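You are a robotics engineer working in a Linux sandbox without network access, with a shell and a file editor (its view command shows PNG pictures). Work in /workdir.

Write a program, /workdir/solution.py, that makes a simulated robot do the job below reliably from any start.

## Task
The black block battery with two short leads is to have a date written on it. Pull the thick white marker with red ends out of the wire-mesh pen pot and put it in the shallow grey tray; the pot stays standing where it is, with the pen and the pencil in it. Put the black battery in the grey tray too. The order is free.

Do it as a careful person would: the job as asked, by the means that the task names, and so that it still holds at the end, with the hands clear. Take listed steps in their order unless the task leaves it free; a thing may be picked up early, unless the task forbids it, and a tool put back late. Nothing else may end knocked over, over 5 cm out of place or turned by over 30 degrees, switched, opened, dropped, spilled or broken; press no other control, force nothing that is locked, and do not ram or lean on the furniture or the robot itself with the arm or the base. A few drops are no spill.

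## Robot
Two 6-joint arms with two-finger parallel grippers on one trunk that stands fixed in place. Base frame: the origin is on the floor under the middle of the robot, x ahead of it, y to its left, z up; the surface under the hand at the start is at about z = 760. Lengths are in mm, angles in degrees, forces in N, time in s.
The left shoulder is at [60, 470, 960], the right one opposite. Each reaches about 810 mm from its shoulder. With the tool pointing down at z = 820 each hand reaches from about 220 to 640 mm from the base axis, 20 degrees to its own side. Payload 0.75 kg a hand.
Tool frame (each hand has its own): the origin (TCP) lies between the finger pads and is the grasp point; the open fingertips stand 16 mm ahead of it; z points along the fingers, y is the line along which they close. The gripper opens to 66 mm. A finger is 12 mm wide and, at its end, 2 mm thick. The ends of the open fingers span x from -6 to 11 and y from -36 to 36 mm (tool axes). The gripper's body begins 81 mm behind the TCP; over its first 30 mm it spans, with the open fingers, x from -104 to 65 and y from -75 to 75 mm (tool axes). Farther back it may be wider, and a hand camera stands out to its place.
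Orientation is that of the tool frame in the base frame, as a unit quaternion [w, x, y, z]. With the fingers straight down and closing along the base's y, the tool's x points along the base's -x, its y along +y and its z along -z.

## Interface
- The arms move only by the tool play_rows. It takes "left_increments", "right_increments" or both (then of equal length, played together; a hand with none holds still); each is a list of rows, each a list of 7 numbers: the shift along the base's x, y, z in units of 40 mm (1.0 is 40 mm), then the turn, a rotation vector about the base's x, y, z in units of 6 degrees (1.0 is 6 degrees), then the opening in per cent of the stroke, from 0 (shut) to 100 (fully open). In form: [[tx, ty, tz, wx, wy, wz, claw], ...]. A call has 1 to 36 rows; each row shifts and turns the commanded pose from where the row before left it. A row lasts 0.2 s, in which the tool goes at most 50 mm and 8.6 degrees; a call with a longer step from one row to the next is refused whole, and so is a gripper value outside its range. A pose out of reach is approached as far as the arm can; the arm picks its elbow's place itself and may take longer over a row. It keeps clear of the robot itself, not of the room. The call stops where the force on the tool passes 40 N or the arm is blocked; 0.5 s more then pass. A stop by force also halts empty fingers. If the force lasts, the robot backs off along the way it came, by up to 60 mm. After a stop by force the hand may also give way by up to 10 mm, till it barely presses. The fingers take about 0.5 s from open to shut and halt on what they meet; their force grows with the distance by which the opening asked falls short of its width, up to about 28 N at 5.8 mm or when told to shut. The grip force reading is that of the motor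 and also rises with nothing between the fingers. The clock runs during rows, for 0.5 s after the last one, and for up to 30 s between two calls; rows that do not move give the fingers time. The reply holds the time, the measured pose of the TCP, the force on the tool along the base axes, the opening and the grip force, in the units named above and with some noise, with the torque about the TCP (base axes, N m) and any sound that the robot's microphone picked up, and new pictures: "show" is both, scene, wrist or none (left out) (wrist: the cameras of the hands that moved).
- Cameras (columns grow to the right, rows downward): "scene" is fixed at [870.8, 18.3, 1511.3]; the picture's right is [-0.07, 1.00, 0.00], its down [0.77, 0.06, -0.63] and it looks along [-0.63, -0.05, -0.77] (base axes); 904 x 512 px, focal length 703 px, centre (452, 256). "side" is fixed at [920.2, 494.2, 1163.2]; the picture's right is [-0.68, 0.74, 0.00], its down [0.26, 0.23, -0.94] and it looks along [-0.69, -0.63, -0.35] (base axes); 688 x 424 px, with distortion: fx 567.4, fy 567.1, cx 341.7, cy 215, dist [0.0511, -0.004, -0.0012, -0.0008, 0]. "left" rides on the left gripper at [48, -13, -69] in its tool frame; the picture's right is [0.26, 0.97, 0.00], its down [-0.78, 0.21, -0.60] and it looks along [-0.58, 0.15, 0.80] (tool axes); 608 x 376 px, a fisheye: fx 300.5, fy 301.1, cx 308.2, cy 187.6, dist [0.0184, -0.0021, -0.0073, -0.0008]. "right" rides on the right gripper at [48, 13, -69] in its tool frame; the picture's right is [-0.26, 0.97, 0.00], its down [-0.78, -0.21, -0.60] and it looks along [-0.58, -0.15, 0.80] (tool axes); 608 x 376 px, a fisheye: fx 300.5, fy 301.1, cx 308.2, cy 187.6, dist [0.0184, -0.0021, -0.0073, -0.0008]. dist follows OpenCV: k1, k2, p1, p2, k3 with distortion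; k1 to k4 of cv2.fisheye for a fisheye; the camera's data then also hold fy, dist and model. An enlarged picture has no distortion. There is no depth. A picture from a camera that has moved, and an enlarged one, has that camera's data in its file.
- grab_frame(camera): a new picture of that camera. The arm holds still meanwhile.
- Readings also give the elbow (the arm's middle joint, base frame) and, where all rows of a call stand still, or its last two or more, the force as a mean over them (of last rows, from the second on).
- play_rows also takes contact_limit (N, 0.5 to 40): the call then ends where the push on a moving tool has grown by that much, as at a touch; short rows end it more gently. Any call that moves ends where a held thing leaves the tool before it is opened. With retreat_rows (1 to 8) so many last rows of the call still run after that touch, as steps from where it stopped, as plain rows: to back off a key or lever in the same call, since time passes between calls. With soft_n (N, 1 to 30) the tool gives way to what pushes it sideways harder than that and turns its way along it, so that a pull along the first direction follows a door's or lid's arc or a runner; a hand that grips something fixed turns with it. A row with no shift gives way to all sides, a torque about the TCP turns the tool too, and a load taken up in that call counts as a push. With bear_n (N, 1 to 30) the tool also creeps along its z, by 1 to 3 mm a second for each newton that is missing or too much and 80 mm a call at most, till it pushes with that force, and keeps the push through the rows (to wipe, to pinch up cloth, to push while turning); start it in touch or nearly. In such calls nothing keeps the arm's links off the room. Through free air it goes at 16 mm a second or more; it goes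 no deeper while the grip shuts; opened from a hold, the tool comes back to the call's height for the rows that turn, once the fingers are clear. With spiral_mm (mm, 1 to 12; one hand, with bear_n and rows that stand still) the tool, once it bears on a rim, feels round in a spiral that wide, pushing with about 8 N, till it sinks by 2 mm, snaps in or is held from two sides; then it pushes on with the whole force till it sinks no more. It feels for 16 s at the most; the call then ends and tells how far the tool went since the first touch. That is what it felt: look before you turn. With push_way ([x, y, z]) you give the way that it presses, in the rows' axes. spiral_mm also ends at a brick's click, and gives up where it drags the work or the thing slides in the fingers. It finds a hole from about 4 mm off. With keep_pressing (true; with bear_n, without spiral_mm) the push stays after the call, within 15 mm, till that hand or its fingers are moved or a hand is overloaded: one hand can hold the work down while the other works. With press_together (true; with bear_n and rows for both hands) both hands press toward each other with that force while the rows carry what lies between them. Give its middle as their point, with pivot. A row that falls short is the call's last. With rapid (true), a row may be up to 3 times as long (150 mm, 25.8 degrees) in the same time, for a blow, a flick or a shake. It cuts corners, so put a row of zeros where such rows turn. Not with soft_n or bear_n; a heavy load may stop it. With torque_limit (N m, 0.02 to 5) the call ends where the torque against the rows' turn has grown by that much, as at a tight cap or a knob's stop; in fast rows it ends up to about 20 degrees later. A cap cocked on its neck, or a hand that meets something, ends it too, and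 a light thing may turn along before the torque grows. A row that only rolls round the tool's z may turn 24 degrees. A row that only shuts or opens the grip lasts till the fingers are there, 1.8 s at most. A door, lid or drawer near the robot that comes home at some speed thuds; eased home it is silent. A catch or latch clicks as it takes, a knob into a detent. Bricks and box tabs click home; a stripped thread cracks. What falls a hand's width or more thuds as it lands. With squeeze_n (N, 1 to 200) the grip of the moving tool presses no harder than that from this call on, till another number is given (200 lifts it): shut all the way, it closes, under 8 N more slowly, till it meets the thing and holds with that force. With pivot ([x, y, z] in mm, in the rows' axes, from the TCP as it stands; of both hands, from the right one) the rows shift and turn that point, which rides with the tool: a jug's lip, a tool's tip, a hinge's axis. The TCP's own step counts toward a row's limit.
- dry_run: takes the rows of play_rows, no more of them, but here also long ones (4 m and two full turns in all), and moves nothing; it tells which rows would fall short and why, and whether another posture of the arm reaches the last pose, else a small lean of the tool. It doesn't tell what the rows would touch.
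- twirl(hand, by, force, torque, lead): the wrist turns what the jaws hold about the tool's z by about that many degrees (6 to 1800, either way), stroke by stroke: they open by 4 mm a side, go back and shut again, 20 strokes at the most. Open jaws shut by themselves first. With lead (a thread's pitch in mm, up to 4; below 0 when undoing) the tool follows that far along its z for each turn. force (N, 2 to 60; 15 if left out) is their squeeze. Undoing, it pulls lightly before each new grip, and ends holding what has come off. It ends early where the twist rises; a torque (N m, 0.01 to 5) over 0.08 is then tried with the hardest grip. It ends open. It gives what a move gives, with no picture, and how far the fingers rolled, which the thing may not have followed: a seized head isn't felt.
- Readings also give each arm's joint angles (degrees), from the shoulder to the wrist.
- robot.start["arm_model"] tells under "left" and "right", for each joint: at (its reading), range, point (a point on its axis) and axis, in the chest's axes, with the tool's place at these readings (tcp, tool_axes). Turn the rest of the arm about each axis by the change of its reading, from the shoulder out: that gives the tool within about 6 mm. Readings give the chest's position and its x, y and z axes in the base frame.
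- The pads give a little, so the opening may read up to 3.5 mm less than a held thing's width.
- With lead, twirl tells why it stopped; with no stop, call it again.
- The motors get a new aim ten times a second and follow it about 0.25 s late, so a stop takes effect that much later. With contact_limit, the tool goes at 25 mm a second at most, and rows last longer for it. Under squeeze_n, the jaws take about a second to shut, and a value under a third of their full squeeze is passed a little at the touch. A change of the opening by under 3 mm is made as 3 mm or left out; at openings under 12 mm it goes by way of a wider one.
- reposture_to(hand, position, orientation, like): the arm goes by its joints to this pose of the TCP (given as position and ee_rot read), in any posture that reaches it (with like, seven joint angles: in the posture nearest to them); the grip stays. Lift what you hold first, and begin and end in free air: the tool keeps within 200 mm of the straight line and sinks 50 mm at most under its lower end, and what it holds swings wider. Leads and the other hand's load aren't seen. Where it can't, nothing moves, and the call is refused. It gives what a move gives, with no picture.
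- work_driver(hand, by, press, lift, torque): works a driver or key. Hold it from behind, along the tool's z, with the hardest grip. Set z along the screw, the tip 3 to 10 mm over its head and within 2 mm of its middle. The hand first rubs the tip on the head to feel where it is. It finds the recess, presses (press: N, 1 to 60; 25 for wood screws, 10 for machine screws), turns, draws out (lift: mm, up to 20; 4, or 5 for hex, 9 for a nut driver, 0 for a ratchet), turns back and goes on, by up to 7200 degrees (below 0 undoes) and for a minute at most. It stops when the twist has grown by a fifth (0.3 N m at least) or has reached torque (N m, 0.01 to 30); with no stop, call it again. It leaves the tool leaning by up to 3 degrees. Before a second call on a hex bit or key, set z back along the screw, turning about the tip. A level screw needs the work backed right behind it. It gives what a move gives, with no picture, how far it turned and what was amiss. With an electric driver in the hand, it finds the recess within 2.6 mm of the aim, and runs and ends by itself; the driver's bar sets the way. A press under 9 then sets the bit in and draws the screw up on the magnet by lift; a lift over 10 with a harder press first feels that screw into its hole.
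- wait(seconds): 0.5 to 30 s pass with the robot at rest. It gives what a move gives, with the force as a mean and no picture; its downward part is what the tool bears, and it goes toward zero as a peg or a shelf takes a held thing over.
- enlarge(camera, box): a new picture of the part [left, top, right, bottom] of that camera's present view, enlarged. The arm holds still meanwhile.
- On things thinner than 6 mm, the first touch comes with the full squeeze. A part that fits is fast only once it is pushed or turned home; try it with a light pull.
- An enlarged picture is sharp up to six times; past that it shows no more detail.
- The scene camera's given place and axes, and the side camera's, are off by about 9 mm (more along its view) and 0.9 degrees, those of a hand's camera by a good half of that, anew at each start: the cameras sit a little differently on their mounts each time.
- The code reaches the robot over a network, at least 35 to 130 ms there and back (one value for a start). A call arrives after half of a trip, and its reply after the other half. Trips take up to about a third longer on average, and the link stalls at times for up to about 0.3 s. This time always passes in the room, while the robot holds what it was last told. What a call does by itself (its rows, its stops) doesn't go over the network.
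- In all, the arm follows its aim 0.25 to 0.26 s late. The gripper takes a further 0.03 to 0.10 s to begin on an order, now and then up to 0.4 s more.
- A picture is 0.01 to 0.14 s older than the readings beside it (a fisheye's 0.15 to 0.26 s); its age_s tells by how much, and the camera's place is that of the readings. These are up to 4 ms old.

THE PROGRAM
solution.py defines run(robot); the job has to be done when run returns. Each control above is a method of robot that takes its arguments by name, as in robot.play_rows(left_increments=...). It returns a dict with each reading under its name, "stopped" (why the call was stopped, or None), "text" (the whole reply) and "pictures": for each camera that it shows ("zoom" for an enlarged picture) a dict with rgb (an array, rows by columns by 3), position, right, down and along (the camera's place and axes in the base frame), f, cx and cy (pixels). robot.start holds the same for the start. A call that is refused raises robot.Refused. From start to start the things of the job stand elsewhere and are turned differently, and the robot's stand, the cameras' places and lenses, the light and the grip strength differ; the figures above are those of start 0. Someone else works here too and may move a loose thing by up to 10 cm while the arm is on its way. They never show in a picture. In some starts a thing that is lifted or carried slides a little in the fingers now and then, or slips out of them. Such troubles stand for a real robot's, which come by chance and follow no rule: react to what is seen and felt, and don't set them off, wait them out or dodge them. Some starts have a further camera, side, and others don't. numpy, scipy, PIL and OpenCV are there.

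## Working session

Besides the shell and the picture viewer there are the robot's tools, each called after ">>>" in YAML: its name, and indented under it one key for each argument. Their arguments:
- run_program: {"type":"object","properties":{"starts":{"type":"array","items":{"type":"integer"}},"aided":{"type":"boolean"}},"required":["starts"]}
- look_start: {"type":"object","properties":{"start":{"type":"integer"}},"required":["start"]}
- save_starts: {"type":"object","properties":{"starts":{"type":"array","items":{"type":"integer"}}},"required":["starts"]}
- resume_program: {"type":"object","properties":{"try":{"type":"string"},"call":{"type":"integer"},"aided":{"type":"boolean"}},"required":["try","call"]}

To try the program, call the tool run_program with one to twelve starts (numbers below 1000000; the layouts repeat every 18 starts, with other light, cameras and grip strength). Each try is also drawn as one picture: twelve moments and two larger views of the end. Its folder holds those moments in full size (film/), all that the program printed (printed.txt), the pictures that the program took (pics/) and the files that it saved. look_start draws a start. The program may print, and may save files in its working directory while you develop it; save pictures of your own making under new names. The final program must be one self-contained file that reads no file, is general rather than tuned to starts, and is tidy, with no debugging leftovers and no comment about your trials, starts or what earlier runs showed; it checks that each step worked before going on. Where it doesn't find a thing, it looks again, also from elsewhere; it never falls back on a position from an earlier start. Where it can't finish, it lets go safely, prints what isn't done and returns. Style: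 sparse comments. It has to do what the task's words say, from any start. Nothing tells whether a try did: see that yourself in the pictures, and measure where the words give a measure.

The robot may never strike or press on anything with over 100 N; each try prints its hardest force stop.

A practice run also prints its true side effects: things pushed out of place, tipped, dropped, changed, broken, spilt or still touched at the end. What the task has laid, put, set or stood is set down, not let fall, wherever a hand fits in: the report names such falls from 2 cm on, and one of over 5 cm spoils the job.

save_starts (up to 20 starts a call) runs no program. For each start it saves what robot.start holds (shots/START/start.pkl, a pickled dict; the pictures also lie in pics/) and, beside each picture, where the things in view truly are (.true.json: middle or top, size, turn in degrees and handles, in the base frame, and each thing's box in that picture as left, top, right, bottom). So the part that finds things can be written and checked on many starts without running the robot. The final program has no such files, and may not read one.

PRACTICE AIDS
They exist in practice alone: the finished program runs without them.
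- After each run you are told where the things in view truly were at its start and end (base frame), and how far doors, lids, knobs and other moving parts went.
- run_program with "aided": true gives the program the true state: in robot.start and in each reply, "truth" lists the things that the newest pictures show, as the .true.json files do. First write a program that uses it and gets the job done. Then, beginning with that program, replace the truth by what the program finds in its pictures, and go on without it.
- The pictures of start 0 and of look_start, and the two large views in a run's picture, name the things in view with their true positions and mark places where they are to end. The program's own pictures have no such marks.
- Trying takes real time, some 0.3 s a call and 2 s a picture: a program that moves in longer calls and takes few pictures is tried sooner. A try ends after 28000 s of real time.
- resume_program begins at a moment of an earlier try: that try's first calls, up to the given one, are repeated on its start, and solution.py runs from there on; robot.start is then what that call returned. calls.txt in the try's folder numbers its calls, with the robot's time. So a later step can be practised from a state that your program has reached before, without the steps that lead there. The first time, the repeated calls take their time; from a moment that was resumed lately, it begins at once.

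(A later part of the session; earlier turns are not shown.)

View /workdir/v/t.png

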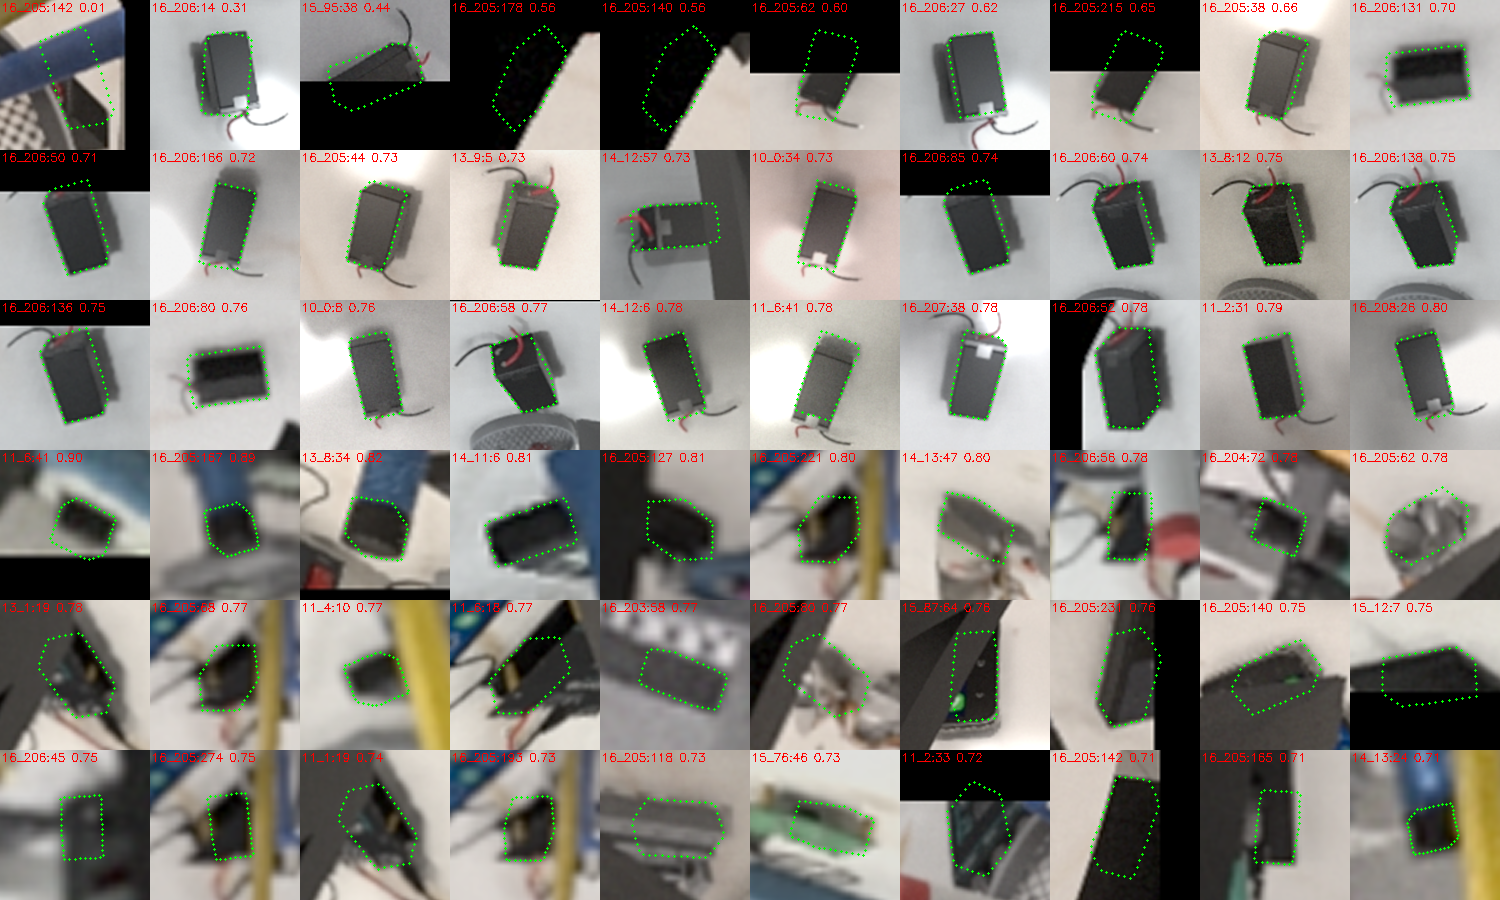

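```bash
cd /workdir && wc -l src/*.py && cat src/a_view.py src/b_fit.py
```

```text
  165 src/a_view.py
   64 src/b_fit.py
  273 src/c_find.py
  248 src/d_arm.py
  175 src/e_plan.py
  325 src/f_job.py
 1250 total
"""Put the marker from the pen pot and the black battery into the grey tray."""
from contextlib import suppress
from dataclasses import dataclass, replace
from functools import cached_property
from itertools import product

import cv2
import numpy as np
from numpy.linalg import inv, norm
from scipy import ndimage
from scipy.linalg import block_diag
from scipy.spatial.transform import Rotation

TABLE = 760.0
AHEAD, LEFT, UP = np.eye(3)


def unit(v):
    return v / (norm(v, axis=-1, keepdims=True) + 1e-12)


def heading(degrees):
    a = np.radians(degrees)
    return np.stack([np.cos(a), np.sin(a), np.zeros_like(a)], -1)


def bearing_of(way):
    return np.degrees(np.arctan2(way[..., 1], way[..., 0]))


def turn(axis, degrees):
    return Rotation.from_rotvec(np.radians(degrees)[..., None] * axis).as_matrix()


def pose(centre=(0, 0, 0), axes=np.eye(3)):
    centre, axes = np.asarray(centre, float), np.asarray(axes, float)
    matrix = np.zeros(np.broadcast_shapes(centre.shape[:-1], axes.shape[:-2]) + (4, 4))
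    matrix[..., :3, :3], matrix[..., :3, 3], matrix[..., 3, 3] = axes, centre, 1
    return matrix


def apply(poses, points):
    return points @ np.swapaxes(poses[..., :3, :3], -1, -2) + poses[..., None, :3, 3]


def grid(*ranges):
    return np.array(list(product(*ranges)), float)


def block(length, width, height, rounding=0.0):
    arc = heading(np.arange(0, 91, 30) if rounding else np.zeros(1)) * rounding
    quarter = arc + [length / 2 - rounding, width / 2 - rounding, height / 2]
    return np.concatenate([quarter * signs for signs in product((-1, 1), repeat=3)])


def cylinder(radius, low, high):
    ring = heading(np.arange(0, 360, 12)) * radius
    return np.concatenate([ring + low * UP, ring + high * UP])


class View:
    """A picture with its camera; colours are taken relative to the table's white."""

    def __init__(self, picture, white=None, shift=0.0):
        self.picture = picture
        self.eye = np.array(picture["position"], float) + shift
        self.axes = np.array([picture[k] for k in ("right", "down", "along")], float)
        self.focal = np.array([picture["f"], picture.get("fy", picture["f"])])
        self.middle = np.array([picture["cx"], picture["cy"]]) - 0.5
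        self.fisheye = picture.get("model") == "fisheye"
        rgb = cv2.GaussianBlur(picture["rgb"].astype(np.float32), (0, 0), 0.7)
        self.size = np.array(rgb.shape[1::-1])
        self.free = np.ones(rgb.shape[:2], bool)
        self.white = self.table_white(rgb) if white is None else white
        self.tone = rgb / self.white + np.float32(0.01)

    def table_white(self, rgb):
        spots = grid(range(200, 800, 10), range(-800, 800, 10), [TABLE])
        pixels = self.project(spots)
        pixels = pixels[self.shows(pixels)].astype(int)
        colours = rgb[pixels[:, 1], pixels[:, 0]] if len(pixels) > 300 else rgb[::4, ::4].reshape(-1, 3)
        level = colours.sum(1)
        top = np.percentile(level, 90)
        return np.median(colours[(level >= 0.8 * top) & (level <= top)], 0) + 1

    def project(self, points):
        c = (points - self.eye) @ self.axes.T
        k = self.picture.get("dist")
        if self.fisheye:
            r = np.hypot(c[..., :1], c[..., 1:2]) + 1e-9
            angle = np.arctan2(r, c[..., 2:])
            flat = c[..., :2] / r * angle * np.polyval([*k[3::-1], 1], np.minimum(angle, 1.3) ** 2)
        else:
            flat = c[..., :2] / np.maximum(c[..., 2:], 1e-3)
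            if k is not None:
                r2 = np.minimum((flat ** 2).sum(-1, keepdims=True), 1.5)
                flat = flat * np.polyval([k[4], k[1], k[0], 1], r2)
        return flat * self.focal + self.middle

    def ray(self, pixel):
        aim = np.array(pixel, float)
        for _ in range(8):
            flat = (aim - self.middle) / self.focal
            r = np.hypot(*flat)
            local = [*(flat * np.sinc(r / np.pi)), np.cos(r)] if self.fisheye else [*flat, 1]
            ray = unit(local @ self.axes)
            aim += pixel - self.project(self.eye + 100 * ray)
        return ray

    def at_height(self, pixel, z):
        ray = self.ray(pixel)
        return self.eye + ray * (z - self.eye[2]) / min(ray[2], -1e-3)

    def shows(self, pixels, border=1):
        inside = np.clip(pixels, border, self.size - 1 - border)
        return (inside == pixels).all(-1) & self.free[inside[..., 1].astype(int), inside[..., 0].astype(int)]

    def area(self, corners):
        """The pixels that a convex body covers."""
        rim = self.project(outline(self, corners)[0] @ corners).clip(-5000, 5000)
        return cv2.fillPoly(np.zeros(self.free.shape, np.uint8), [rim.round().astype(np.int32)], 1) > 0

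    def scale(self, point):
        """Pixels to the millimetre at a point."""
        d = point - self.eye
        return self.focal[0] / max(norm(d) if self.fisheye else d @ self.axes[2], 1.0)

    def read(self, image, pixels):
        return ndimage.map_coordinates(image, [pixels[..., 1], pixels[..., 0]], np.float32, order=1, mode="nearest")

    def sample(self, image, points):
        pixels = self.project(points)
        return self.read(image, pixels) * self.shows(pixels)

    @cached_property
    def level(self):
        return self.tone.mean(2)

    @cached_property
    def dark(self):
        return -np.sqrt(self.level)

    @cached_property
    def bluish(self):
        soft = cv2.GaussianBlur(self.tone, (0, 0), 1.5)
        return np.log(soft[..., 2] / soft[..., 0])

    @cached_property
    def red(self):
        r, g, b = np.moveaxis(self.tone, 2, 0)
        return (r - np.maximum(g, b)) / (r + 0.05)

    @cached_property
    def red_light(self):
        return self.red * (self.tone[..., 0] + 0.05)

    @cached_property
    def yellow(self):
        r, g, b = np.moveaxis(self.tone, 2, 0)
        return (np.minimum(r, g) - b) / (g + 0.1)

    @cached_property
    def blue(self):
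        r, g, b = np.moveaxis(self.tone, 2, 0)
        return (b - np.maximum(r, g)) / (b + 0.1)


def outline(view, corners, count=64):
    """Weights that turn a convex body's corners into points along its outline, in order."""
    rays = unit(corners - view.eye)
    ahead = unit(rays.mean(0))
    across = unit(np.cross(view.axes[1], ahead))
    flat = rays @ np.array([across, np.cross(ahead, across)]).T / (rays @ ahead).clip(0.05)[:, None]
    ring = cv2.convexHull(np.float32(flat * 1000), returnPoints=False)[:, 0]
    ring = np.append(ring, ring[0])
    run = np.append(0, np.cumsum(norm(np.diff(flat[ring], axis=0), axis=1)))
    along = np.interp((np.arange(count) + 0.5) / count * run[-1], run, np.arange(len(ring)))
    edge, part = along.astype(int), along[:, None] % 1
    pick = np.eye(len(corners))
    start, end = pick[ring[edge]], pick[ring[edge + 1]]
    return start + part * (end - start), end - start


def find_edges(view, image, points, tangents, reach):
    """Where the image drops most steeply along the outward normal of each point."""
    pixels = view.project(points)
    tangents = unit(view.project(points + 0.01 * tangents) - pixels)
    normals = np.stack([tangents[:, 1], -tangents[:, 0]], 1)
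    steps = np.linspace(-reach, reach, 2 * int(np.clip(4 * reach, 8, 40)) + 1)
    line = pixels[:, None] + steps[:, None] * normals[:, None]
    span = max(1.5, reach / 12, 0.7 * view.scale(points.mean(0))) * normals[:, None]
    drop = sum(view.read(image, line + k * tangents[:, None] - span)
               - view.read(image, line + k * tangents[:, None] + span) for k in (-1, 0, 1)) / 3
    drop *= view.shows(line, 3)
    best = (drop * (1 - 0.3 * (steps / reach) ** 2)).argmax(1)
    strength = drop[np.arange(len(best)), best] * (np.abs(steps[best]) < reach)
    return pixels + steps[best, None] * normals, normals, strength


def fit(view, image, parts, spread, reach, contrast, least_seen=1.0):
    """Fit the outlines of parts(change) to the image's edges.

    Gives the change and, for each part, the share of its visible outline that lies on an edge.
    """
    spread = np.array(spread, float)
    step = np.zeros(len(spread))
    scale = view.scale(np.concatenate(parts(step)).mean(0))
    tight = max(2.0, 0.8 * scale)
    for span in np.geomspace(max(reach * scale, 1.5 * tight), 1.5 * tight, 6):
        bodies = parts(step * spread)
        mix, tangent = (block_diag(*m) for m in zip(*(outline(view, body) for body in bodies)))
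        corners = np.concatenate(bodies)
        found, normals, strength = find_edges(view, image, mix @ corners, tangent @ corners, span)
        trust = np.clip(strength / contrast, 0, 1) ** 2

        def misfit(at):
            return ((view.project(mix @ np.concatenate(parts(at * spread))) - found) * normals).sum(1)

        miss = misfit(step)
        slope = np.stack([misfit(step + 1e-3 * d) - miss for d in np.eye(len(step))], 1) / 1e-3
        change = np.zeros(len(step))
        for width in (span, span / 2, span / 4, span / 4):
            weight = trust / (1 + ((miss + slope @ change) / width) ** 2) ** 2 / (span / 2) ** 2
            normal = slope.T @ (slope * weight[:, None]) + np.eye(len(step))
            change = -np.linalg.solve(normal, slope.T @ (miss * weight) + step)
        step += change
    met = (trust * (np.abs(misfit(step)) < max(1.2, 0.7 * scale))).reshape(len(bodies), -1).mean(1)
    seen = view.shows(view.project(mix @ corners), 3).reshape(len(bodies), -1).mean(1)
    return step * spread, np.minimum(met / np.maximum(seen, least_seen), 1)
```

```bash
cd /workdir && cat src/c_find.py
```

```text
def rod(radius, start, end):
    return cylinder(radius, start, end)[:, [2, 0, 1]]


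@dataclass(frozen=True, eq=False)
class Kind:
    """A thing's size (x is its long axis), and the convex parts that stand out in a View's channels by these contrasts."""
    name: str
    size: tuple
    parts: list
    contrasts: dict
    sure: float


BATTERY = Kind("battery", (42, 20.5, 20), [block(42, 20.5, 20)], {"dark": 0.12}, 0.72)
CAP = np.concatenate([rod(7, -67.5, -63), rod(9, -63, -20.5)])
MARKER = Kind("marker", (135, 17, 17), [CAP, rod(8.35, 60, 67.5)], {"red": 0.15, "red_light": 0.08}, 0.45)
PLUG = replace(MARKER, parts=MARKER.parts[1:])
TRAY = Kind("tray", (200, 150, 25), [block(200, 150, 25, 12)], {"dark": 0.06}, 0.5)
POT = Kind("pot", (80, 80, 98), [cylinder(39.5, -49, 49)], {"dark": 0.05}, 0.55)
TRAY_FLOOR = (97, 72)
FLOOR = TABLE + 4
POT_RIM = TABLE + POT.size[2]
POT_ROOM = 29


@dataclass(frozen=True, eq=False)
class Thing:
    kind: Kind
    pose: np.ndarray
    score: float = 0.0

    @property
    def centre(self):
        return self.pose[:3, 3]

    @property
    def axis(self):
        return self.pose[:3, 0]

    @property
    def upright(self):
        return abs(self.axis[2]) > 0.6

    def moved(self, shift, swing=(0, 0, 0)):
        axes = Rotation.from_rotvec(swing, degrees=True).as_matrix() @ self.pose[:3, :3]
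        return replace(self, pose=pose(self.centre + shift, axes))

    def scored(self, factor):
        return replace(self, score=float(self.score * factor))

    def corners(self, change):
        moved = self.moved(change[:3], change[3:])
        return [apply(moved.pose, part) for part in self.kind.parts]

    def fitted(self, view, reach, spread=(20, 20, 0.1, 0.1, 0.1, 15), least_seen=1.0):
        thing = self
        for (channel, contrast), span in zip(self.kind.contrasts.items(), (reach, 0)):
            change, support = fit(view, getattr(view, channel), thing.corners, spread, span, contrast, least_seen)
            thing = replace(thing.moved(change[:3], change[3:]), score=float(support.mean()))
        return thing

    def area(self, view, grow=0):
        corners = np.concatenate(self.kind.parts)
        corners = corners + (corners - corners.mean(0)) * 2 * grow / np.ptp(corners, axis=0)
        return view.area(apply(self.pose, corners)) & view.free


def mean(values):
    return values.mean() if values.size else 0.0


def best(things):
    return max(things, key=lambda thing: thing.score, default=None)


def apart(a, b):
    return norm((a - b)[..., :2], axis=-1)


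def standing(kind, spot, yaw=0.0):
    return Thing(kind, pose([spot[0], spot[1], TABLE + kind.size[2] / 2], turn(UP, yaw)))


def plug_of(marker):
    return marker.centre + 63.5 * marker.axis


def levelled(thing):
    """The thing turned the least bit that puts one of its faces flat."""
    normals = np.concatenate([thing.pose[:3, :3].T, -thing.pose[:3, :3].T])
    top = normals[normals[:, 2].argmax()]
    return thing.moved(0, unit(np.cross(top, UP)) * np.degrees(np.arccos(min(top[2], 1))))


CELL = 4
PLAN = grid(range(-100, 900, CELL), range(-1250, 1250, CELL), [0]).reshape(1000 // CELL, -1, 3)
STENCIL = grid(*[range(-140, 141, CELL)] * 2, [0]).reshape(280 // CELL + 1, -1, 3)


def from_above(view, image, z):
    pixels = view.project(PLAN + z * UP).clip(-9, 9999).astype(np.float32)
    return cv2.remap(np.float32(image & view.free), pixels, None, cv2.INTER_LINEAR)


def share(plan, stencil):
    return cv2.filter2D(plan, -1, np.float32(stencil / stencil.sum()), borderType=cv2.BORDER_CONSTANT)


def peaks(score, least, count=3):
    cells = np.argwhere((score == ndimage.maximum_filter(score, 21)) & (score > least))
    return sorted(map(tuple, cells), key=lambda cell: -score[cell])[:count]


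def blobs(mask):
    mask = ndimage.binary_opening(mask, np.ones((3, 3)))
    _, _, stats, middles = cv2.connectedComponentsWithStats(mask.astype(np.uint8))
    return zip(middles[1:], stats[1:, cv2.CC_STAT_AREA])


def spots(view, mask, smallest, largest):
    """Places just over the table, within an arm's reach, of the mask's blobs of this many square millimetres."""
    for middle, area in blobs(mask & view.free):
        spot = view.at_height(middle, TABLE + 10)
        near = spot[0] > -100 and np.hypot(spot[0] - 60, abs(spot[1]) - 470) < 850
        if near and smallest < area / view.scale(spot) ** 2 < largest:
            yield spot


def tray_grey(view):
    return (view.bluish > 0.05) & (view.bluish < 0.3) & (view.level > 0.3) & (view.level < 1.05)


def judged_tray(view, tray, reach=20, **how):
    tray = tray.fitted(view, reach, **how)
    return tray.scored(min(1.0, 2 * mean(tray_grey(view)[tray.area(view, -10)])))


def find_trays(view):
    grey = from_above(view, tray_grey(view), TABLE + 12)
    yaws, scores = np.arange(0.0, 180, 10), []
    for yaw in yaws:
        beyond = (np.abs(STENCIL @ turn(UP, yaw))[..., :2] - (100, 75)).max(-1)
        scores.append(share(grey, beyond < 0) - 0.7 * share(grey, (beyond > 10) & (beyond < 25)))
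    yaw = yaws[np.argmax(scores, 0)]
    trays = [judged_tray(view, standing(TRAY, PLAN[cell], yaw[cell] + turned), spread=(20, 20, 8, 0.5, 0.5, 15))
             for cell in peaks(np.max(scores, 0), 0.3, 2) for turned in (0, 45, 90, 135)]
    return [levelled(tray.moved(view.at_height(view.project(tray.centre), TABLE + 12.5) - tray.centre)) for tray in trays]


def judged_pot(view, pot, reach=12):
    pot = pot.fitted(view, reach)
    upper, level = pot.moved(25 * UP).area(view), view.level[pot.area(view, -4)]
    sticks = sum(min(1.0, (colour[upper] > 0.15).sum() / view.scale(pot.centre) ** 2 / 60)
                 for colour in (view.yellow, view.blue))
    return pot.scored((0.3 + 0.35 * sticks) * min(1.0, 1.5 * mean((level > 0.2) & (level < 0.85))))


def find_pots(view):
    soft = cv2.GaussianBlur(view.level, (0, 0), 1.5)
    grey, bare = (soft > 0.2) & (soft < 0.8) & ~((view.bluish > 0.08) & tray_grey(view)), soft > 0.8
    radius = norm(STENCIL, axis=-1)
    score = sum(share(from_above(view, grey, TABLE + z), radius < 36) for z in (5, 45, 90)) / 3
    score += 0.7 * share(from_above(view, bare, TABLE + 10), (radius > 46) & (radius < 58))
    for colour in (view.yellow, view.blue):
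        score += 0.15 * np.minimum(1, 40 * share(from_above(view, colour > 0.15, TABLE + 100), radius < 48))
    return [judged_pot(view, standing(POT, PLAN[cell] + step * unit(PLAN[cell] - view.eye * (1, 1, 0))))
            for cell in peaks(score, 0.7) for step in (-18, 0, 18)]


def judged_battery(view, battery, reach=5, **how):
    battery = battery.fitted(view, reach, **how)
    black = (view.level < 0.5) & (np.ptp(view.tone, axis=2) < 0.3 * view.level + 0.04)
    body, around = battery.area(view, -2), battery.area(view, 12) & ~battery.area(view, 3)
    alone = mean(view.level[around] > 1.6 * mean(view.level[body]) + 0.05)
    lead = min(1.0, (view.red[around | body] > 0.25).sum() / view.scale(battery.centre) ** 2 / 6)
    return battery.scored(min(1.0, mean(black[body]) / 0.85) ** 2 * np.clip((alone - 0.4) / 0.35, 0, 1)
                          * (0.9 + 0.1 * lead))


def battery_about(view, guess, reach=5, **how):
    """A shadow or a gleam can draw the outline aside, so a middling fit is tried from all sides."""
    battery = judged_battery(view, guess, reach, **how)
    if not 0.15 < battery.score < 0.85:
        return battery
    starts = [guess.moved(6 * heading(way), yaw * UP) for way in range(0, 360, 60) for yaw in (-10, 10)]
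    return best([battery, *(judged_battery(view, start, 4, **how) for start in starts)])


def battery_at(view, spot, **how):
    guesses = [standing(BATTERY, spot, yaw) for yaw in np.arange(0.0, 180, 15)]
    return battery_about(view, min(guesses, key=lambda guess: mean(view.level[guess.area(view)])), **how)


def find_batteries(view, **how):
    found = []
    for limit in (0.25, 0.45):
        for spot in spots(view, view.level < limit, 400, 2200):
            if not any(other.score > 0.6 and apart(other.centre, spot) < 15 for other in found):
                found.append(battery_at(view, spot, **how))
    return found


def likeliest_marker(view, feet, ways, odds=1.0):
    """Of the markers that run from these feet along these ways, the one whose red ends the picture shows best."""
    red = cv2.GaussianBlur(view.red.clip(0, 0.6), (0, 0), 3 * view.scale(feet.mean(0)))
    cap, plug, rest = (np.mean([view.sample(red, feet + step * ways) for step in steps], 0)
                       for steps in ((10, 23, 36), (131,), (-14, 60, 85, 112, 147)))
    pick = np.argmax(odds * np.sqrt(cap * plug + 1e-4) * (1 - rest))
    way = ways[pick]
    across = unit(np.cross(UP, way + 1e-3 * AHEAD))
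    axes = np.stack([way, unit(np.cross(np.cross(way, across), way)), unit(np.cross(way, across))], 1)
    return Thing(MARKER, pose(feet[pick] + MARKER.size[0] / 2 * way, axes))


def tinted(view, tint, marker, start, end, unseen=1.0):
    """The share of a stretch of the marker's near side that has a tint."""
    side = unit(np.cross(marker.axis, view.eye - marker.centre))
    flank = grid(np.linspace(start, end, 6), (-4, 0, 4), [7.5]) @ [marker.axis, side, np.cross(side, marker.axis)]
    pixels = view.project(marker.centre + flank)
    pixels = pixels[view.shows(pixels)].round().astype(int)
    return tint[pixels[:, 1], pixels[:, 0]].mean() if len(pixels) else unseen


def judged_marker(view, marker, reach=5, potted=False, **how):
    marker = marker.fitted(view, reach, **how)
    red = (view.red > 0.25) & (view.yellow < 0.2)
    if potted:
        return marker.scored(tinted(view, red, marker, 62, 66, 0))
    white = (view.level > 0.4) & (np.ptp(view.tone, axis=2) < 0.25 * view.level)
    return marker.scored(np.prod([tinted(view, tint, marker, *stretch)
                                  for tint, stretch in ((red, (-60, -26)), (white, (-10, 52)), (red, (62, 66)))]))


def marker_in_pot(view, pot):
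    """The marker stands free on the pot's floor, or leans on its rim."""
    places = grid(*[range(-30, 31, 4)] * 2, [0])
    places = places[norm(places, axis=1) <= POT_ROOM]
    rests = POT_ROOM * heading(np.arange(0, 360, 10)) + (POT_RIM - FLOOR) * UP
    ways = np.concatenate([np.tile(UP, (len(places), 1)), unit(rests[:, None] - places).reshape(-1, 3)])
    feet = np.tile(places, (len(rests) + 1, 1)) + [*pot.centre[:2], FLOOR]
    guess = likeliest_marker(view, feet, ways, np.where(ways[:, 2] == 1, 1.15, 1))
    return judged_marker(view, guess, potted=True, spread=(4, 4, 2, 0.1, 0.1, 0.1))


def lying_marker(view, cap, **how):
    """A marker with its cap about here."""
    ways = np.repeat(heading(np.arange(0, 360, 3)), 3, 0)
    feet = cap - np.tile([16, 23, 30], len(ways) // 3)[:, None] * ways
    return judged_marker(view, likeliest_marker(view, feet, ways), **{"spread": (10, 10, 4, 3, 3, 6), **how})


def find_lying_markers(view, **how):
    return [lying_marker(view, cap, **how) for cap in spots(view, view.red > 0.25, 180, 1300)]


def judged_plug(view, marker, reach=4):
    plug = replace(marker, kind=PLUG).fitted(view, reach, (12, 12, 12, 0.1, 0.1, 0.1), 0.7)
    return replace(plug.scored(tinted(view, view.red > 0.25, plug, 62, 66, 0)), kind=MARKER)


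def find_plugs(view, marker):
    """The marker shifted so that its plug lies on one of the red blobs."""
    plug = plug_of(marker)
    found = []
    for middle, area in blobs((view.red > 0.25) & view.free):
        ray = view.ray(middle)
        spot = view.eye + ray * ((plug - view.eye) @ ray)
        if norm(spot - plug) < 130 and 50 < area / view.scale(spot) ** 2 < 700:
            found.append(judged_plug(view, marker.moved(spot - plug), 6))
    return found
```

```bash
cd /workdir && cat src/d_arm.py src/e_plan.py
```

```text
UPPER_ARM, FOREARM, HAND = 305.8, 300.1, 199.7
REACH = 585  # of the wrist; farther out, the joints' friction reads as a force that stops the arm
STROKE = 66.0
DOWN = np.diag([-1.0, 1.0, -1.0])
PAD = 2.5
FINGER = np.array([(PAD + side * x, y, z) for side in (-1, 1)
                   for x, y, z in ((4.9, 0.3, 16.8), (4.9, 2.1, 16.8), (15, 2.7, -15), (10.5, 18.2, -15))])
KNUCKLE = grid((-28, 32), (4, 32), (-45,))


class Setback(Exception):
    """A step did not work; the table has to be looked at again."""


def hand_boxes(opening):
    """The hand as boxes (lowest and highest corner) in the tool frame, mirrored in y."""
    y = opening / 2
    return np.array([((-5, y, 8), (10, y + 6, 16.5)), ((-10, y, -3), (15, y + 12, 8)), ((-16, y, -20), (21, y + 21, -3)),
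                     ((-26, y, -70), (30, y + 30, -20)), ((-21, 0, -99), (21, 76, -70)), ((20, 0, -95), (66, 28, -62)),
                     ((-110, 0, -135), (-20, 28, -85)), ((-35, 0, -230), (33, 42, -88))], float)


def body_box(kind):
    return np.array([(-0.5, 0, -0.5), (0.5, 0.5, 0.5)])[None] * kind.size


def clearance(poses, boxes, points):
    local = np.float32(apply(inv(poses), points))
    local[..., 1] = np.abs(local[..., 1])
    beyond = (np.maximum(np.maximum(low - local, local - high), 0) for low, high in np.float32(boxes))
    return np.sqrt(np.min([np.einsum("...i,...i", gap, gap).min(-1) for gap in beyond], 0))


def lowest(poses, boxes):
    corners = np.concatenate([grid((low[0], high[0]), (-high[1], high[1]), (low[2], high[2])) for low, high in boxes])
    return apply(poses, corners)[..., 2].min(-1)


def distance_to_line(points, start, end):
    span = (end - start)[..., None, :]
    offset = points - start[..., None, :]
    along = np.clip((offset * span).sum(-1) / ((span ** 2).sum(-1) + 1e-9), 0, 1)
    return norm(offset - along[..., None] * span, axis=-1)


def backed(poses, distance):
    return poses @ pose([0, 0, -distance])


def raised(poses, distance):
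    return pose(distance * UP) @ poses


def turn_between(start, end):
    return Rotation.from_matrix(end[..., :3, :3] @ np.swapaxes(start[..., :3, :3], -1, -2)).as_rotvec(degrees=True)


def path(start, goal, shares, vias=(), spin=0):
    """Poses at these shares of the way, which swing the tool's z over and roll about it."""
    corners = np.array([start[:3, 3], *vias, goal[:3, 3]])
    run = np.append(0, np.cumsum(norm(np.diff(corners, axis=0), axis=1) + 1e-6))
    centres = np.stack([np.interp(shares * run[-1], run, column) for column in corners.T], 1)
    change = start[:3, :3].T @ goal[:3, :3]
    hinge, swing = unit(np.cross(UP, change[:, 2])), np.degrees(np.arccos(np.clip(change[2, 2], -1, 1)))
    rest = turn(hinge, -swing) @ change
    roll = bearing_of(rest[:, 0]) + spin
    return pose(centres, start[:3, :3] @ turn(hinge, shares * swing) @ turn(UP, shares * roll))


class Arm:
    def __init__(self, robot, side):
        self.robot, self.side = robot, side
        self.shoulder = np.add(robot.start["chest position"], robot.start["arm_model"][side]["point"][1])
        self.opening, self.held, self.engaged, self.rise = STROKE, None, False, 0.0
        self.mount, self.mount_support, self.white = np.zeros(3), 0.0, None
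        self.note(robot.start)

    def note(self, reply):
        w, x, y, z = reply[self.side + "_ee_rot"]
        self.pose = pose(reply[self.side + "_position"] + self.rise * UP, Rotation.from_quat([x, y, z, w]).as_matrix())
        self.width = reply[self.side + "_gripper_width"]
        self.leaning = reply[self.side + "_force"][2] > 11
        self.stopped, self.pictures = reply["stopped"], reply.get("pictures")

    def correct_height(self, change):
        """The hand is truly this much higher than was thought."""
        change = np.clip(self.rise + change, -25, 25) - self.rise
        self.rise += change
        self.pose = raised(self.pose, change)
        return change

    def grounded(self, seen, height):
        """A thing's known height tells how far the hand truly is above its reading."""
        return seen.moved(self.correct_height(height - seen.centre[2]) * UP)

    def posture(self, poses):
        """The elbow, the wrist, the wrist's three angles and the slack (mm or degrees) to the nearest limit."""
        wrist = backed(poses, HAND)[..., :3, 3]
        span = wrist - self.shoulder
        reach = norm(span, axis=-1)
        rise, bearing = np.degrees(np.arcsin(span[..., 2] / reach)), bearing_of(span)
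        cosine = (UPPER_ARM ** 2 + reach ** 2 - FOREARM ** 2) / (2 * UPPER_ARM * reach)
        upper = rise + np.degrees(np.arccos(cosine.clip(-1, 1)))
        elbow = self.shoulder + UPPER_ARM * (turn(UP, bearing) @ turn(LEFT, -upper))[..., 0]
        fall = np.degrees(np.arccos(unit(wrist - elbow)[..., 2]))
        hand = np.swapaxes(turn(UP, bearing) @ turn(LEFT, fall), -1, -2) @ poses[..., :3, :3]
        twist, bend, roll = angles = np.degrees([np.arctan2(hand[..., 1, 2], hand[..., 0, 2]),
                                                 np.arccos(hand[..., 2, 2].clip(-1, 1)),
                                                 np.arctan2(hand[..., 2, 1], -hand[..., 2, 0])])
        slack = np.min([REACH - reach, reach - 200, 3 * (upper - 9), 2 * (bend - 12), 2 * (125 - bend),
                        150 - np.abs(twist), 172 - np.abs(roll), 130 - np.abs(bearing)], 0)
        return elbow, wrist, angles, slack

    def slack(self, poses):
        return self.posture(poses)[3]

    def gaps(self, poses, obstacles, opening, held=None):
        """The room that the hand, the forearm and a held thing have to each obstacle."""
        elbow, wrist = self.posture(poses)[:2]
        gaps = []
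        for points in obstacles:
            gap = np.minimum(clearance(poses, hand_boxes(opening), points),
                             distance_to_line(points, elbow, wrist).min(-1) - 40)
            gaps.append(np.minimum(gap, clearance(poses @ held.pose, body_box(held.kind), points)) if held else gap)
        return np.array(gaps)

    def bottom(self, poses):
        hand = lowest(poses, hand_boxes(max(self.opening, self.width)))
        return np.minimum(hand, lowest(poses @ self.held.pose, body_box(self.held.kind))) if self.held else hand

    def play(self, poses, rest=1, **options):
        """Go through the poses, by steps from where the hand is measured to be."""
        poses = np.concatenate([self.pose[None], poses, *[poses[-1:]] * rest])
        claw = np.full((len(poses) - 1, 1), 100 * self.opening / STROKE)
        rows = np.hstack([np.diff(poses[:, :3, 3], axis=0) / 40, turn_between(poses[:-1], poses[1:]) / 6, claw])
        for part in np.array_split(rows, -(-len(rows) // 36)):
            self.note(self.robot.play_rows(**{self.side + "_increments": part.tolist()}, **options))
            trace(self, poses[-1])  # DEBUG
            if self.stopped:
                break
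        if self.held and self.width < self.held.kind.size[2] / 2:
            name, self.held = self.held.kind.name, None
            raise Setback(f"the {name} has slipped out of the fingers")

    def move(self, goal, step=20, vias=(), spin=0, **options):
        coarse = path(self.pose, goal, np.linspace(0, 1, 25), vias, spin)
        length = norm(np.diff(coarse[:, :3, 3], axis=0), axis=1).sum()
        angle = norm(turn_between(coarse[:-1], coarse[1:]), axis=1).sum()
        times = np.linspace(0, 1, 2 + int(max(length / step, angle / 5.5)))[1:]
        self.play(path(self.pose, goal, times - np.sin(2 * np.pi * times) / 15, vias, spin), **options)

    def settle(self, goal, within=3.0, tries=3, **how):
        """Move, and make up for what the soft joints leave short."""
        for _ in range(tries):
            self.move(goal, **how)
            if self.stopped:
                raise Setback(f"the {self.side} arm was stopped on its way")
            there = norm(goal[:3, 3] - self.pose[:3, 3]) < within and norm(turn_between(goal, self.pose)) < within + 1
            if there or self.leaning:
                break
            how = {}
        if norm(goal[:3, 3] - self.pose[:3, 3]) > 35:
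            raise Setback(f"the {self.side} arm did not get there")

    def travel(self, goal, obstacles, within=10.0):
        """Go by the shortest way that leaves room; a held thing is kept low."""
        a, b = self.pose[:3, 3], goal[:3, 3]
        ways = [[(a + b) / 2 + offset] for offset in grid(*[range(-160, 161, 80)] * 2, (0, 60))]
        ways += [[[*a[:2], z], [*b[:2], z]] for z in max(a[2], b[2]) + np.array([0, 50, 100, 160, 230])]
        shares = np.linspace(0, 1, 28)
        cheapest, choice = np.inf, None
        for vias, spin in product(ways, (0, -360, 360)):
            poses = path(self.pose, goal, shares, vias, spin)
            _, _, angles, slack = self.posture(poses)
            if np.abs(np.diff(angles)).max() > 60 or slack.min() < min(0, slack[0], slack[-1]) - 2:
                continue
            cost = norm(np.diff(poses[:, :3, 3], axis=0), axis=1).sum() + bool(self.held) * 3 * (poses[:, 2, 3] - TABLE).mean()
            if cost < cheapest:
                gaps = self.gaps(poses, obstacles, max(self.opening, self.width), self.held)
                gaps = np.vstack([gaps, self.bottom(poses) - TABLE])
                wanted = np.minimum(35, np.minimum(gaps[:, :1] + 250 * shares, gaps[:, -1:] + 250 * (1 - shares)))
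                cost += (np.maximum(wanted - gaps, 0).max(1) ** 2).sum()
                if cost < cheapest:
                    cheapest, choice = cost, {"vias": vias, "spin": spin}
        debug("travel", self.side, a.round(), b.round(), round(cheapest, 0), choice and (np.round(choice["vias"]).tolist(), choice["spin"]))  # DEBUG
        if choice:
            self.settle(goal, within, step=28, **choice)
        else:
            self.reposture(goal)

    def reposture(self, goal):
        """Go by the joints, high over the table, where rows cannot turn the wrist round."""
        self.move(raised(self.pose, max(0, TABLE + 300 - self.pose[2, 3])))
        over = raised(goal, max(0, TABLE + 300 - goal[2, 3]))
        x, y, z, w = Rotation.from_matrix(over[:3, :3]).as_quat().tolist()
        self.note(self.robot.reposture_to(hand=self.side, position=over[:3, 3].tolist(), orientation=[w, x, y, z]))
        self.settle(goal, 10)

    def feel_down(self):
        """Creep down till the hand, or what it holds, touches; tell whether it does."""
        while self.bottom(self.pose) > TABLE - 35:
            before = self.pose[2, 3]
            self.play(self.pose[None], rest=14, bear_n=3, push_way=[0, 0, -1])
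            if before - self.pose[2, 3] < 8:
                return True
        return False

    def set_down(self, goal):
        """Lower what is held till it touches; tell whether that was about where it should."""
        self.settle(raised(goal, 26), 5, 2, step=8)
        touched = self.feel_down()
        debug("above", round(self.pose[2, 3] - goal[2, 3], 1))  # DEBUG
        return touched and self.pose[2, 3] - goal[2, 3] < 18

    def release(self, opening):
        """Ease off before opening, so that the fingertips drag nothing along."""
        self.held, self.engaged = None, False
        self.play(raised(self.pose, 14)[None])
        self.grip(min(opening, STROKE))
        self.move(raised(self.pose, 100), step=15)

    def grip(self, opening):
        self.opening = opening
        self.play(self.pose[None], rest=2)

    def fingers(self, shape, mount):
        """Both fingers in the base frame, as a camera sees them that sits this far off its given place."""
        return [apply(self.pose, (shape + [0, self.width / 2, 0]) * [1, side, 1] - mount) for side in (-1, 1)]

    def look(self):
        """A view of the hand camera, whose place on the hand is trued up by the fingers in it."""
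        self.play(self.pose[None], rest=0, show="wrist")
        picture = self.pictures[self.side]
        view = View(picture, shift=self.rise * UP)
        if self.white is None or view.white.sum() > self.white.sum():
            self.white = view.white
        if self.mount_support < 0.55 and self.width > 40:
            for guess in [np.zeros(3), *grid((-6, 6), (-4, 4), (-6, 6))]:
                change, support = fit(view, view.dark, lambda by: self.fingers(FINGER, guess + by), (6, 6, 6), 6, 0.15)
                if support.mean() > self.mount_support:
                    self.mount, self.mount_support = guess + change, support.mean()
            debug("mount", self.side, self.mount.round(1), round(self.mount_support, 2))  # DEBUG
        view = View(picture, self.white, self.pose[:3, :3] @ self.mount + self.rise * UP)
        for finger in self.fingers(FINGER, 0) + self.fingers(np.vstack([FINGER[FINGER[:, 2] < 0], KNUCKLE]), 0):
            view.free &= ~ndimage.binary_dilation(view.area(finger), iterations=4)
        return view


GRIP_OPENING = 48.0
SHELF = grid([150, 185], range(-600, 601, 20), [835])


@dataclass(frozen=True)
class Grip:
    """A tool pose on a thing, and the tool's axes that set the thing down level."""
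    arm: Arm
    pose: np.ndarray
    level: np.ndarray
    cost: float


def surface(thing):
    """Points that stand for a thing as an obstacle; a pot's reach up round its pens."""
    length, width, height = np.array(thing.kind.size) / 2
    if thing.kind is POT:
        rings = [(40, z) for z in (-45, -20, 5, 30, 49)] + [(42, 75), (42, 100), (44, 126), (22, 126)]
        return thing.centre + np.concatenate([radius * heading(np.arange(0, 360, 15)) + z * UP for radius, z in rings])
    if thing.kind is TRAY:
        top = grid(np.linspace(-length, length, 21), np.linspace(-width, width, 16), [height])
        return apply(thing.pose, top[(np.abs(top[:, :2]) > (length - 1, width - 1)).any(1)])
    return apply(thing.pose, grid(np.linspace(-length, length, int(length / 6) + 1), (-width, width), (-height, height)))


def in_pot(thing, pot):
    return thing.upright and apart(thing.centre, pot.centre) < 45


def obstacles(things, *but):
    return [SHELF] + [surface(thing) for kind, thing in things.items() if kind not in but]


def obstacles_round(thing, things):
    """The pens stand behind a marker that is taken from its own side of the pot."""
    pot = things[POT]
    if not in_pot(thing, pot):
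        return obstacles(things, thing.kind)
    points = surface(pot)
    low = points[:, 2] < pot.centre[2] + 50
    behind = (points - pot.centre) @ unit((plug_of(thing) - pot.centre) * (1, 1, 0) + 0.1 * LEFT) < -5
    return obstacles(things, MARKER, POT) + [points[low], points[~low & behind]]


def lack(values, wanted):
    return np.maximum(wanted - values, 0)


def tool_axes(closing, pitch):
    """The fingers close along these lines, and point down but for a pitch about them."""
    pointing = (turn(closing, pitch) @ unit(closing * closing[:, 2:] - UP)[..., None])[..., 0]
    return np.stack([np.cross(closing, pointing), closing, pointing], -1)


def grips_from_above(thing):
    """Tool poses on a thing that lies on its side, their levelled axes and costs."""
    bearings = bearing_of(thing.axis) + np.array([-90, 90])
    skews = (0, -12, 12, -24, 24) if thing.kind is BATTERY else (0,)
    bearing, skew, roll, pitch, shift = grid(bearings, skews, (0, -8, 8, -16, 16), range(-40, 41, 8), (0, -8, 8)).T
    axes = tool_axes(unit(heading(bearing + skew) + np.tan(np.radians(roll))[:, None] * UP), pitch)
    poses = pose(thing.centre + shift[:, None] * thing.axis, axes) @ pose([-PAD, 0, -9])
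    underside = thing.centre[2] - thing.kind.size[2] / 2
    poses[:, 2, 3] += underside + 2.5 - lowest(poses, hand_boxes(GRIP_OPENING)[:1])
    slope = np.degrees(np.arcsin(thing.axis[2]))
    cost = np.abs([skew, roll, pitch, shift]).T @ (0.9, 1.2, 0.3, 0.8) + lack(32 - np.abs(pitch), 0)
    return poses, turn(unit(np.cross(UP, thing.axis)), slope) @ axes, cost


def grips_from_beside(marker):
    """Tool poses across the top of a standing marker, the axes that lay it flat, foot first, and costs."""
    spin, pitch, depth = grid(range(0, 360, 10), range(-80, 81, 6), (15, 19, 23)).T
    closing = turn(marker.axis, spin) @ marker.pose[:3, 1]
    axes = tool_axes(closing, pitch)
    slant = np.degrees(np.arccos(-axes[:, :, 2] @ marker.axis))
    poses = pose(marker.centre + (MARKER.size[0] / 2 - depth)[:, None] * marker.axis, axes) @ pose([-PAD, 0, -6])
    up = -unit(axes[:, :, 2] + np.cos(np.radians(slant))[:, None] * marker.axis)
    flat = np.stack([np.broadcast_to(marker.axis, up.shape), np.cross(up, marker.axis), up], 1)
    cost = 40 * np.abs(closing[:, 2]) + 0.3 * np.abs(slant - 66) + 1.5 * (23 - depth)
    usable = (slant > 50) & (slant < 85) & (np.abs(closing[:, 2]) < 0.45)
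    return poses[usable], (turn(LEFT, -4) @ flat @ axes)[usable], cost[usable]


def grips(arm, thing, things):
    """The grips that the arm can take, the easiest first."""
    poses, levels, cost = grips_from_beside(thing) if thing.upright else grips_from_above(thing)
    lift = 140 if in_pot(thing, things[POT]) else 50
    slack = np.min([arm.slack(stage) for stage in (poses, backed(poses, 110), raised(poses, lift))], 0)
    able = slack > 3
    if not able.any():
        return []
    poses, levels, cost = poses[able], levels[able], cost[able] + 0.8 * lack(slack[able], 25)
    gaps = np.min([arm.gaps(backed(poses, back), obstacles_round(thing, things), GRIP_OPENING) for back in (0, 40, 80, 120)], 0)
    cost += (0.8 * lack(gaps, 28) + 3 * lack(gaps, 7) + 100 * (gaps < 1)).sum(0)
    return [Grip(arm, poses[i], levels[i], cost[i]) for i in np.argsort(cost)]


def squeezed(thing, tool):
    """The thing in the tool frame, once the pads have lined it up between them."""
    held = Thing(thing.kind, inv(tool) @ thing.pose)
    held = held.moved(0, unit(np.cross(LEFT, held.axis)) * np.degrees(np.arcsin(held.axis[1])))
    return held.moved(-held.centre[1] * LEFT)


def inside(tray, poses, kind):
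    """How far the thing at these poses keeps within the tray's walls."""
    corners = apply(inv(tray.pose) @ poses, block(*kind.size))
    return (TRAY_FLOOR - np.abs(corners[..., :2])).min((-1, -2))


def release_opening(kind):
    return kind.size[1] + 14


def rest(arm, held, level, things, bare=None):
    """The cost and tool pose of the best way to set the held thing down.

    That is in the tray, or else at one of the bare places, where the other arm can take it.
    """
    tray, kind = things[TRAY], held.kind
    to_tray = bare is None
    if to_tray:
        places = apply(tray.pose, grid(range(-70, 71, 14), range(-48, 49, 12), [0]))
    else:
        places = bare[apart(bare, arm.shoulder) < 700]
        places = places[np.argsort(apart(places, arm.shoulder * (1, -1, 1)))[:150]]
    turns = pose(axes=turn(UP, np.arange(0, 360, 7.5)) @ level)
    turns[:, :2, 3] = -(turns @ held.pose)[:, :2, 3]
    bottom = np.minimum(lowest(turns @ held.pose, body_box(kind)) + 4 * (kind is MARKER), lowest(turns, hand_boxes(kind.size[1])))
    turns[:, 2, 3] = (FLOOR if to_tray else TABLE) - bottom
    poses = (pose(places * (1, 1, 0))[:, None] @ turns).reshape(-1, 4, 4)
    slack = np.minimum(arm.slack(poses), arm.slack(raised(poses, 60)))
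    cost = 0.8 * lack(slack, 25) + np.where(slack > 3, 0, np.inf)
    if to_tray:
        margin = inside(tray, poses @ held.pose, kind)
        cost += 1.2 * lack(margin, 26) + np.where(margin > 8, 0, np.inf)
        if kind is BATTERY:
            cost += 0.3 * lack(np.abs((inv(tray.pose) @ poses @ held.pose)[:, 1, 3]), 36)
    else:
        cost += 0.6 * lack(550, apart((poses @ held.pose)[:, :3, 3], arm.shoulder * (1, -1, 1)))
    around = obstacles(things, kind)
    found = np.inf, None
    for batch in np.array_split(np.argsort(cost), len(cost) // 100 + 1):
        if not len(batch) or cost[batch[0]] >= found[0]:
            break
        gaps = arm.gaps(poses[batch], around, release_opening(kind), held)
        total = cost[batch] + (0.8 * lack(gaps, 24) + 3 * lack(gaps, 8) + 100 * (gaps < 1)).sum(0)
        if total.min() < found[0]:
            found = total.min(), poses[batch[total.argmin()]]
    return found


def bare_places(view):
    white = (view.level > 0.7) & ~((view.bluish > 0.08) & tray_grey(view))
    bare = share(from_above(view, white, TABLE), norm(STENCIL, axis=-1) < 50) > 0.97
    return PLAN[::4, ::4][bare[::4, ::4]]


def crowding(arm, poses, points, eyes):
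    """How much the arm at these poses is in the way of work at the points, and of the cameras' sight of them."""
    elbow, wrist = arm.posture(poses)[:2]
    bracket = apply(poses, [[-85, 0, -110]])[:, 0]
    body = np.stack([(arm.shoulder + elbow) / 2, elbow, (elbow + wrist) / 2, wrist, bracket, poses[:, :3, 3]], 1)
    cost = 3 * lack(apart(body[:, :, None], points).min((1, 2)), 330)
    for weight, eye in zip((3, 1), eyes):
        cost += weight * np.mean([lack(distance_to_line(body, eye, point).min(1), 130) for point in points], 0)
    return cost


def parking(arm, points, eyes):
    bearings = np.sign(arm.shoulder[1]) * np.arange(-30.0, 91, 15)
    spots = pose(arm.shoulder + 250 * heading(bearings) + 70 * UP, turn(UP, bearings) @ DOWN)
    poses = np.concatenate([arm.pose[None], spots])
    return poses[np.argmin(crowding(arm, poses, points, eyes) + 0.03 * norm(poses[:, :3, 3] - arm.pose[:3, 3], axis=1))]
```

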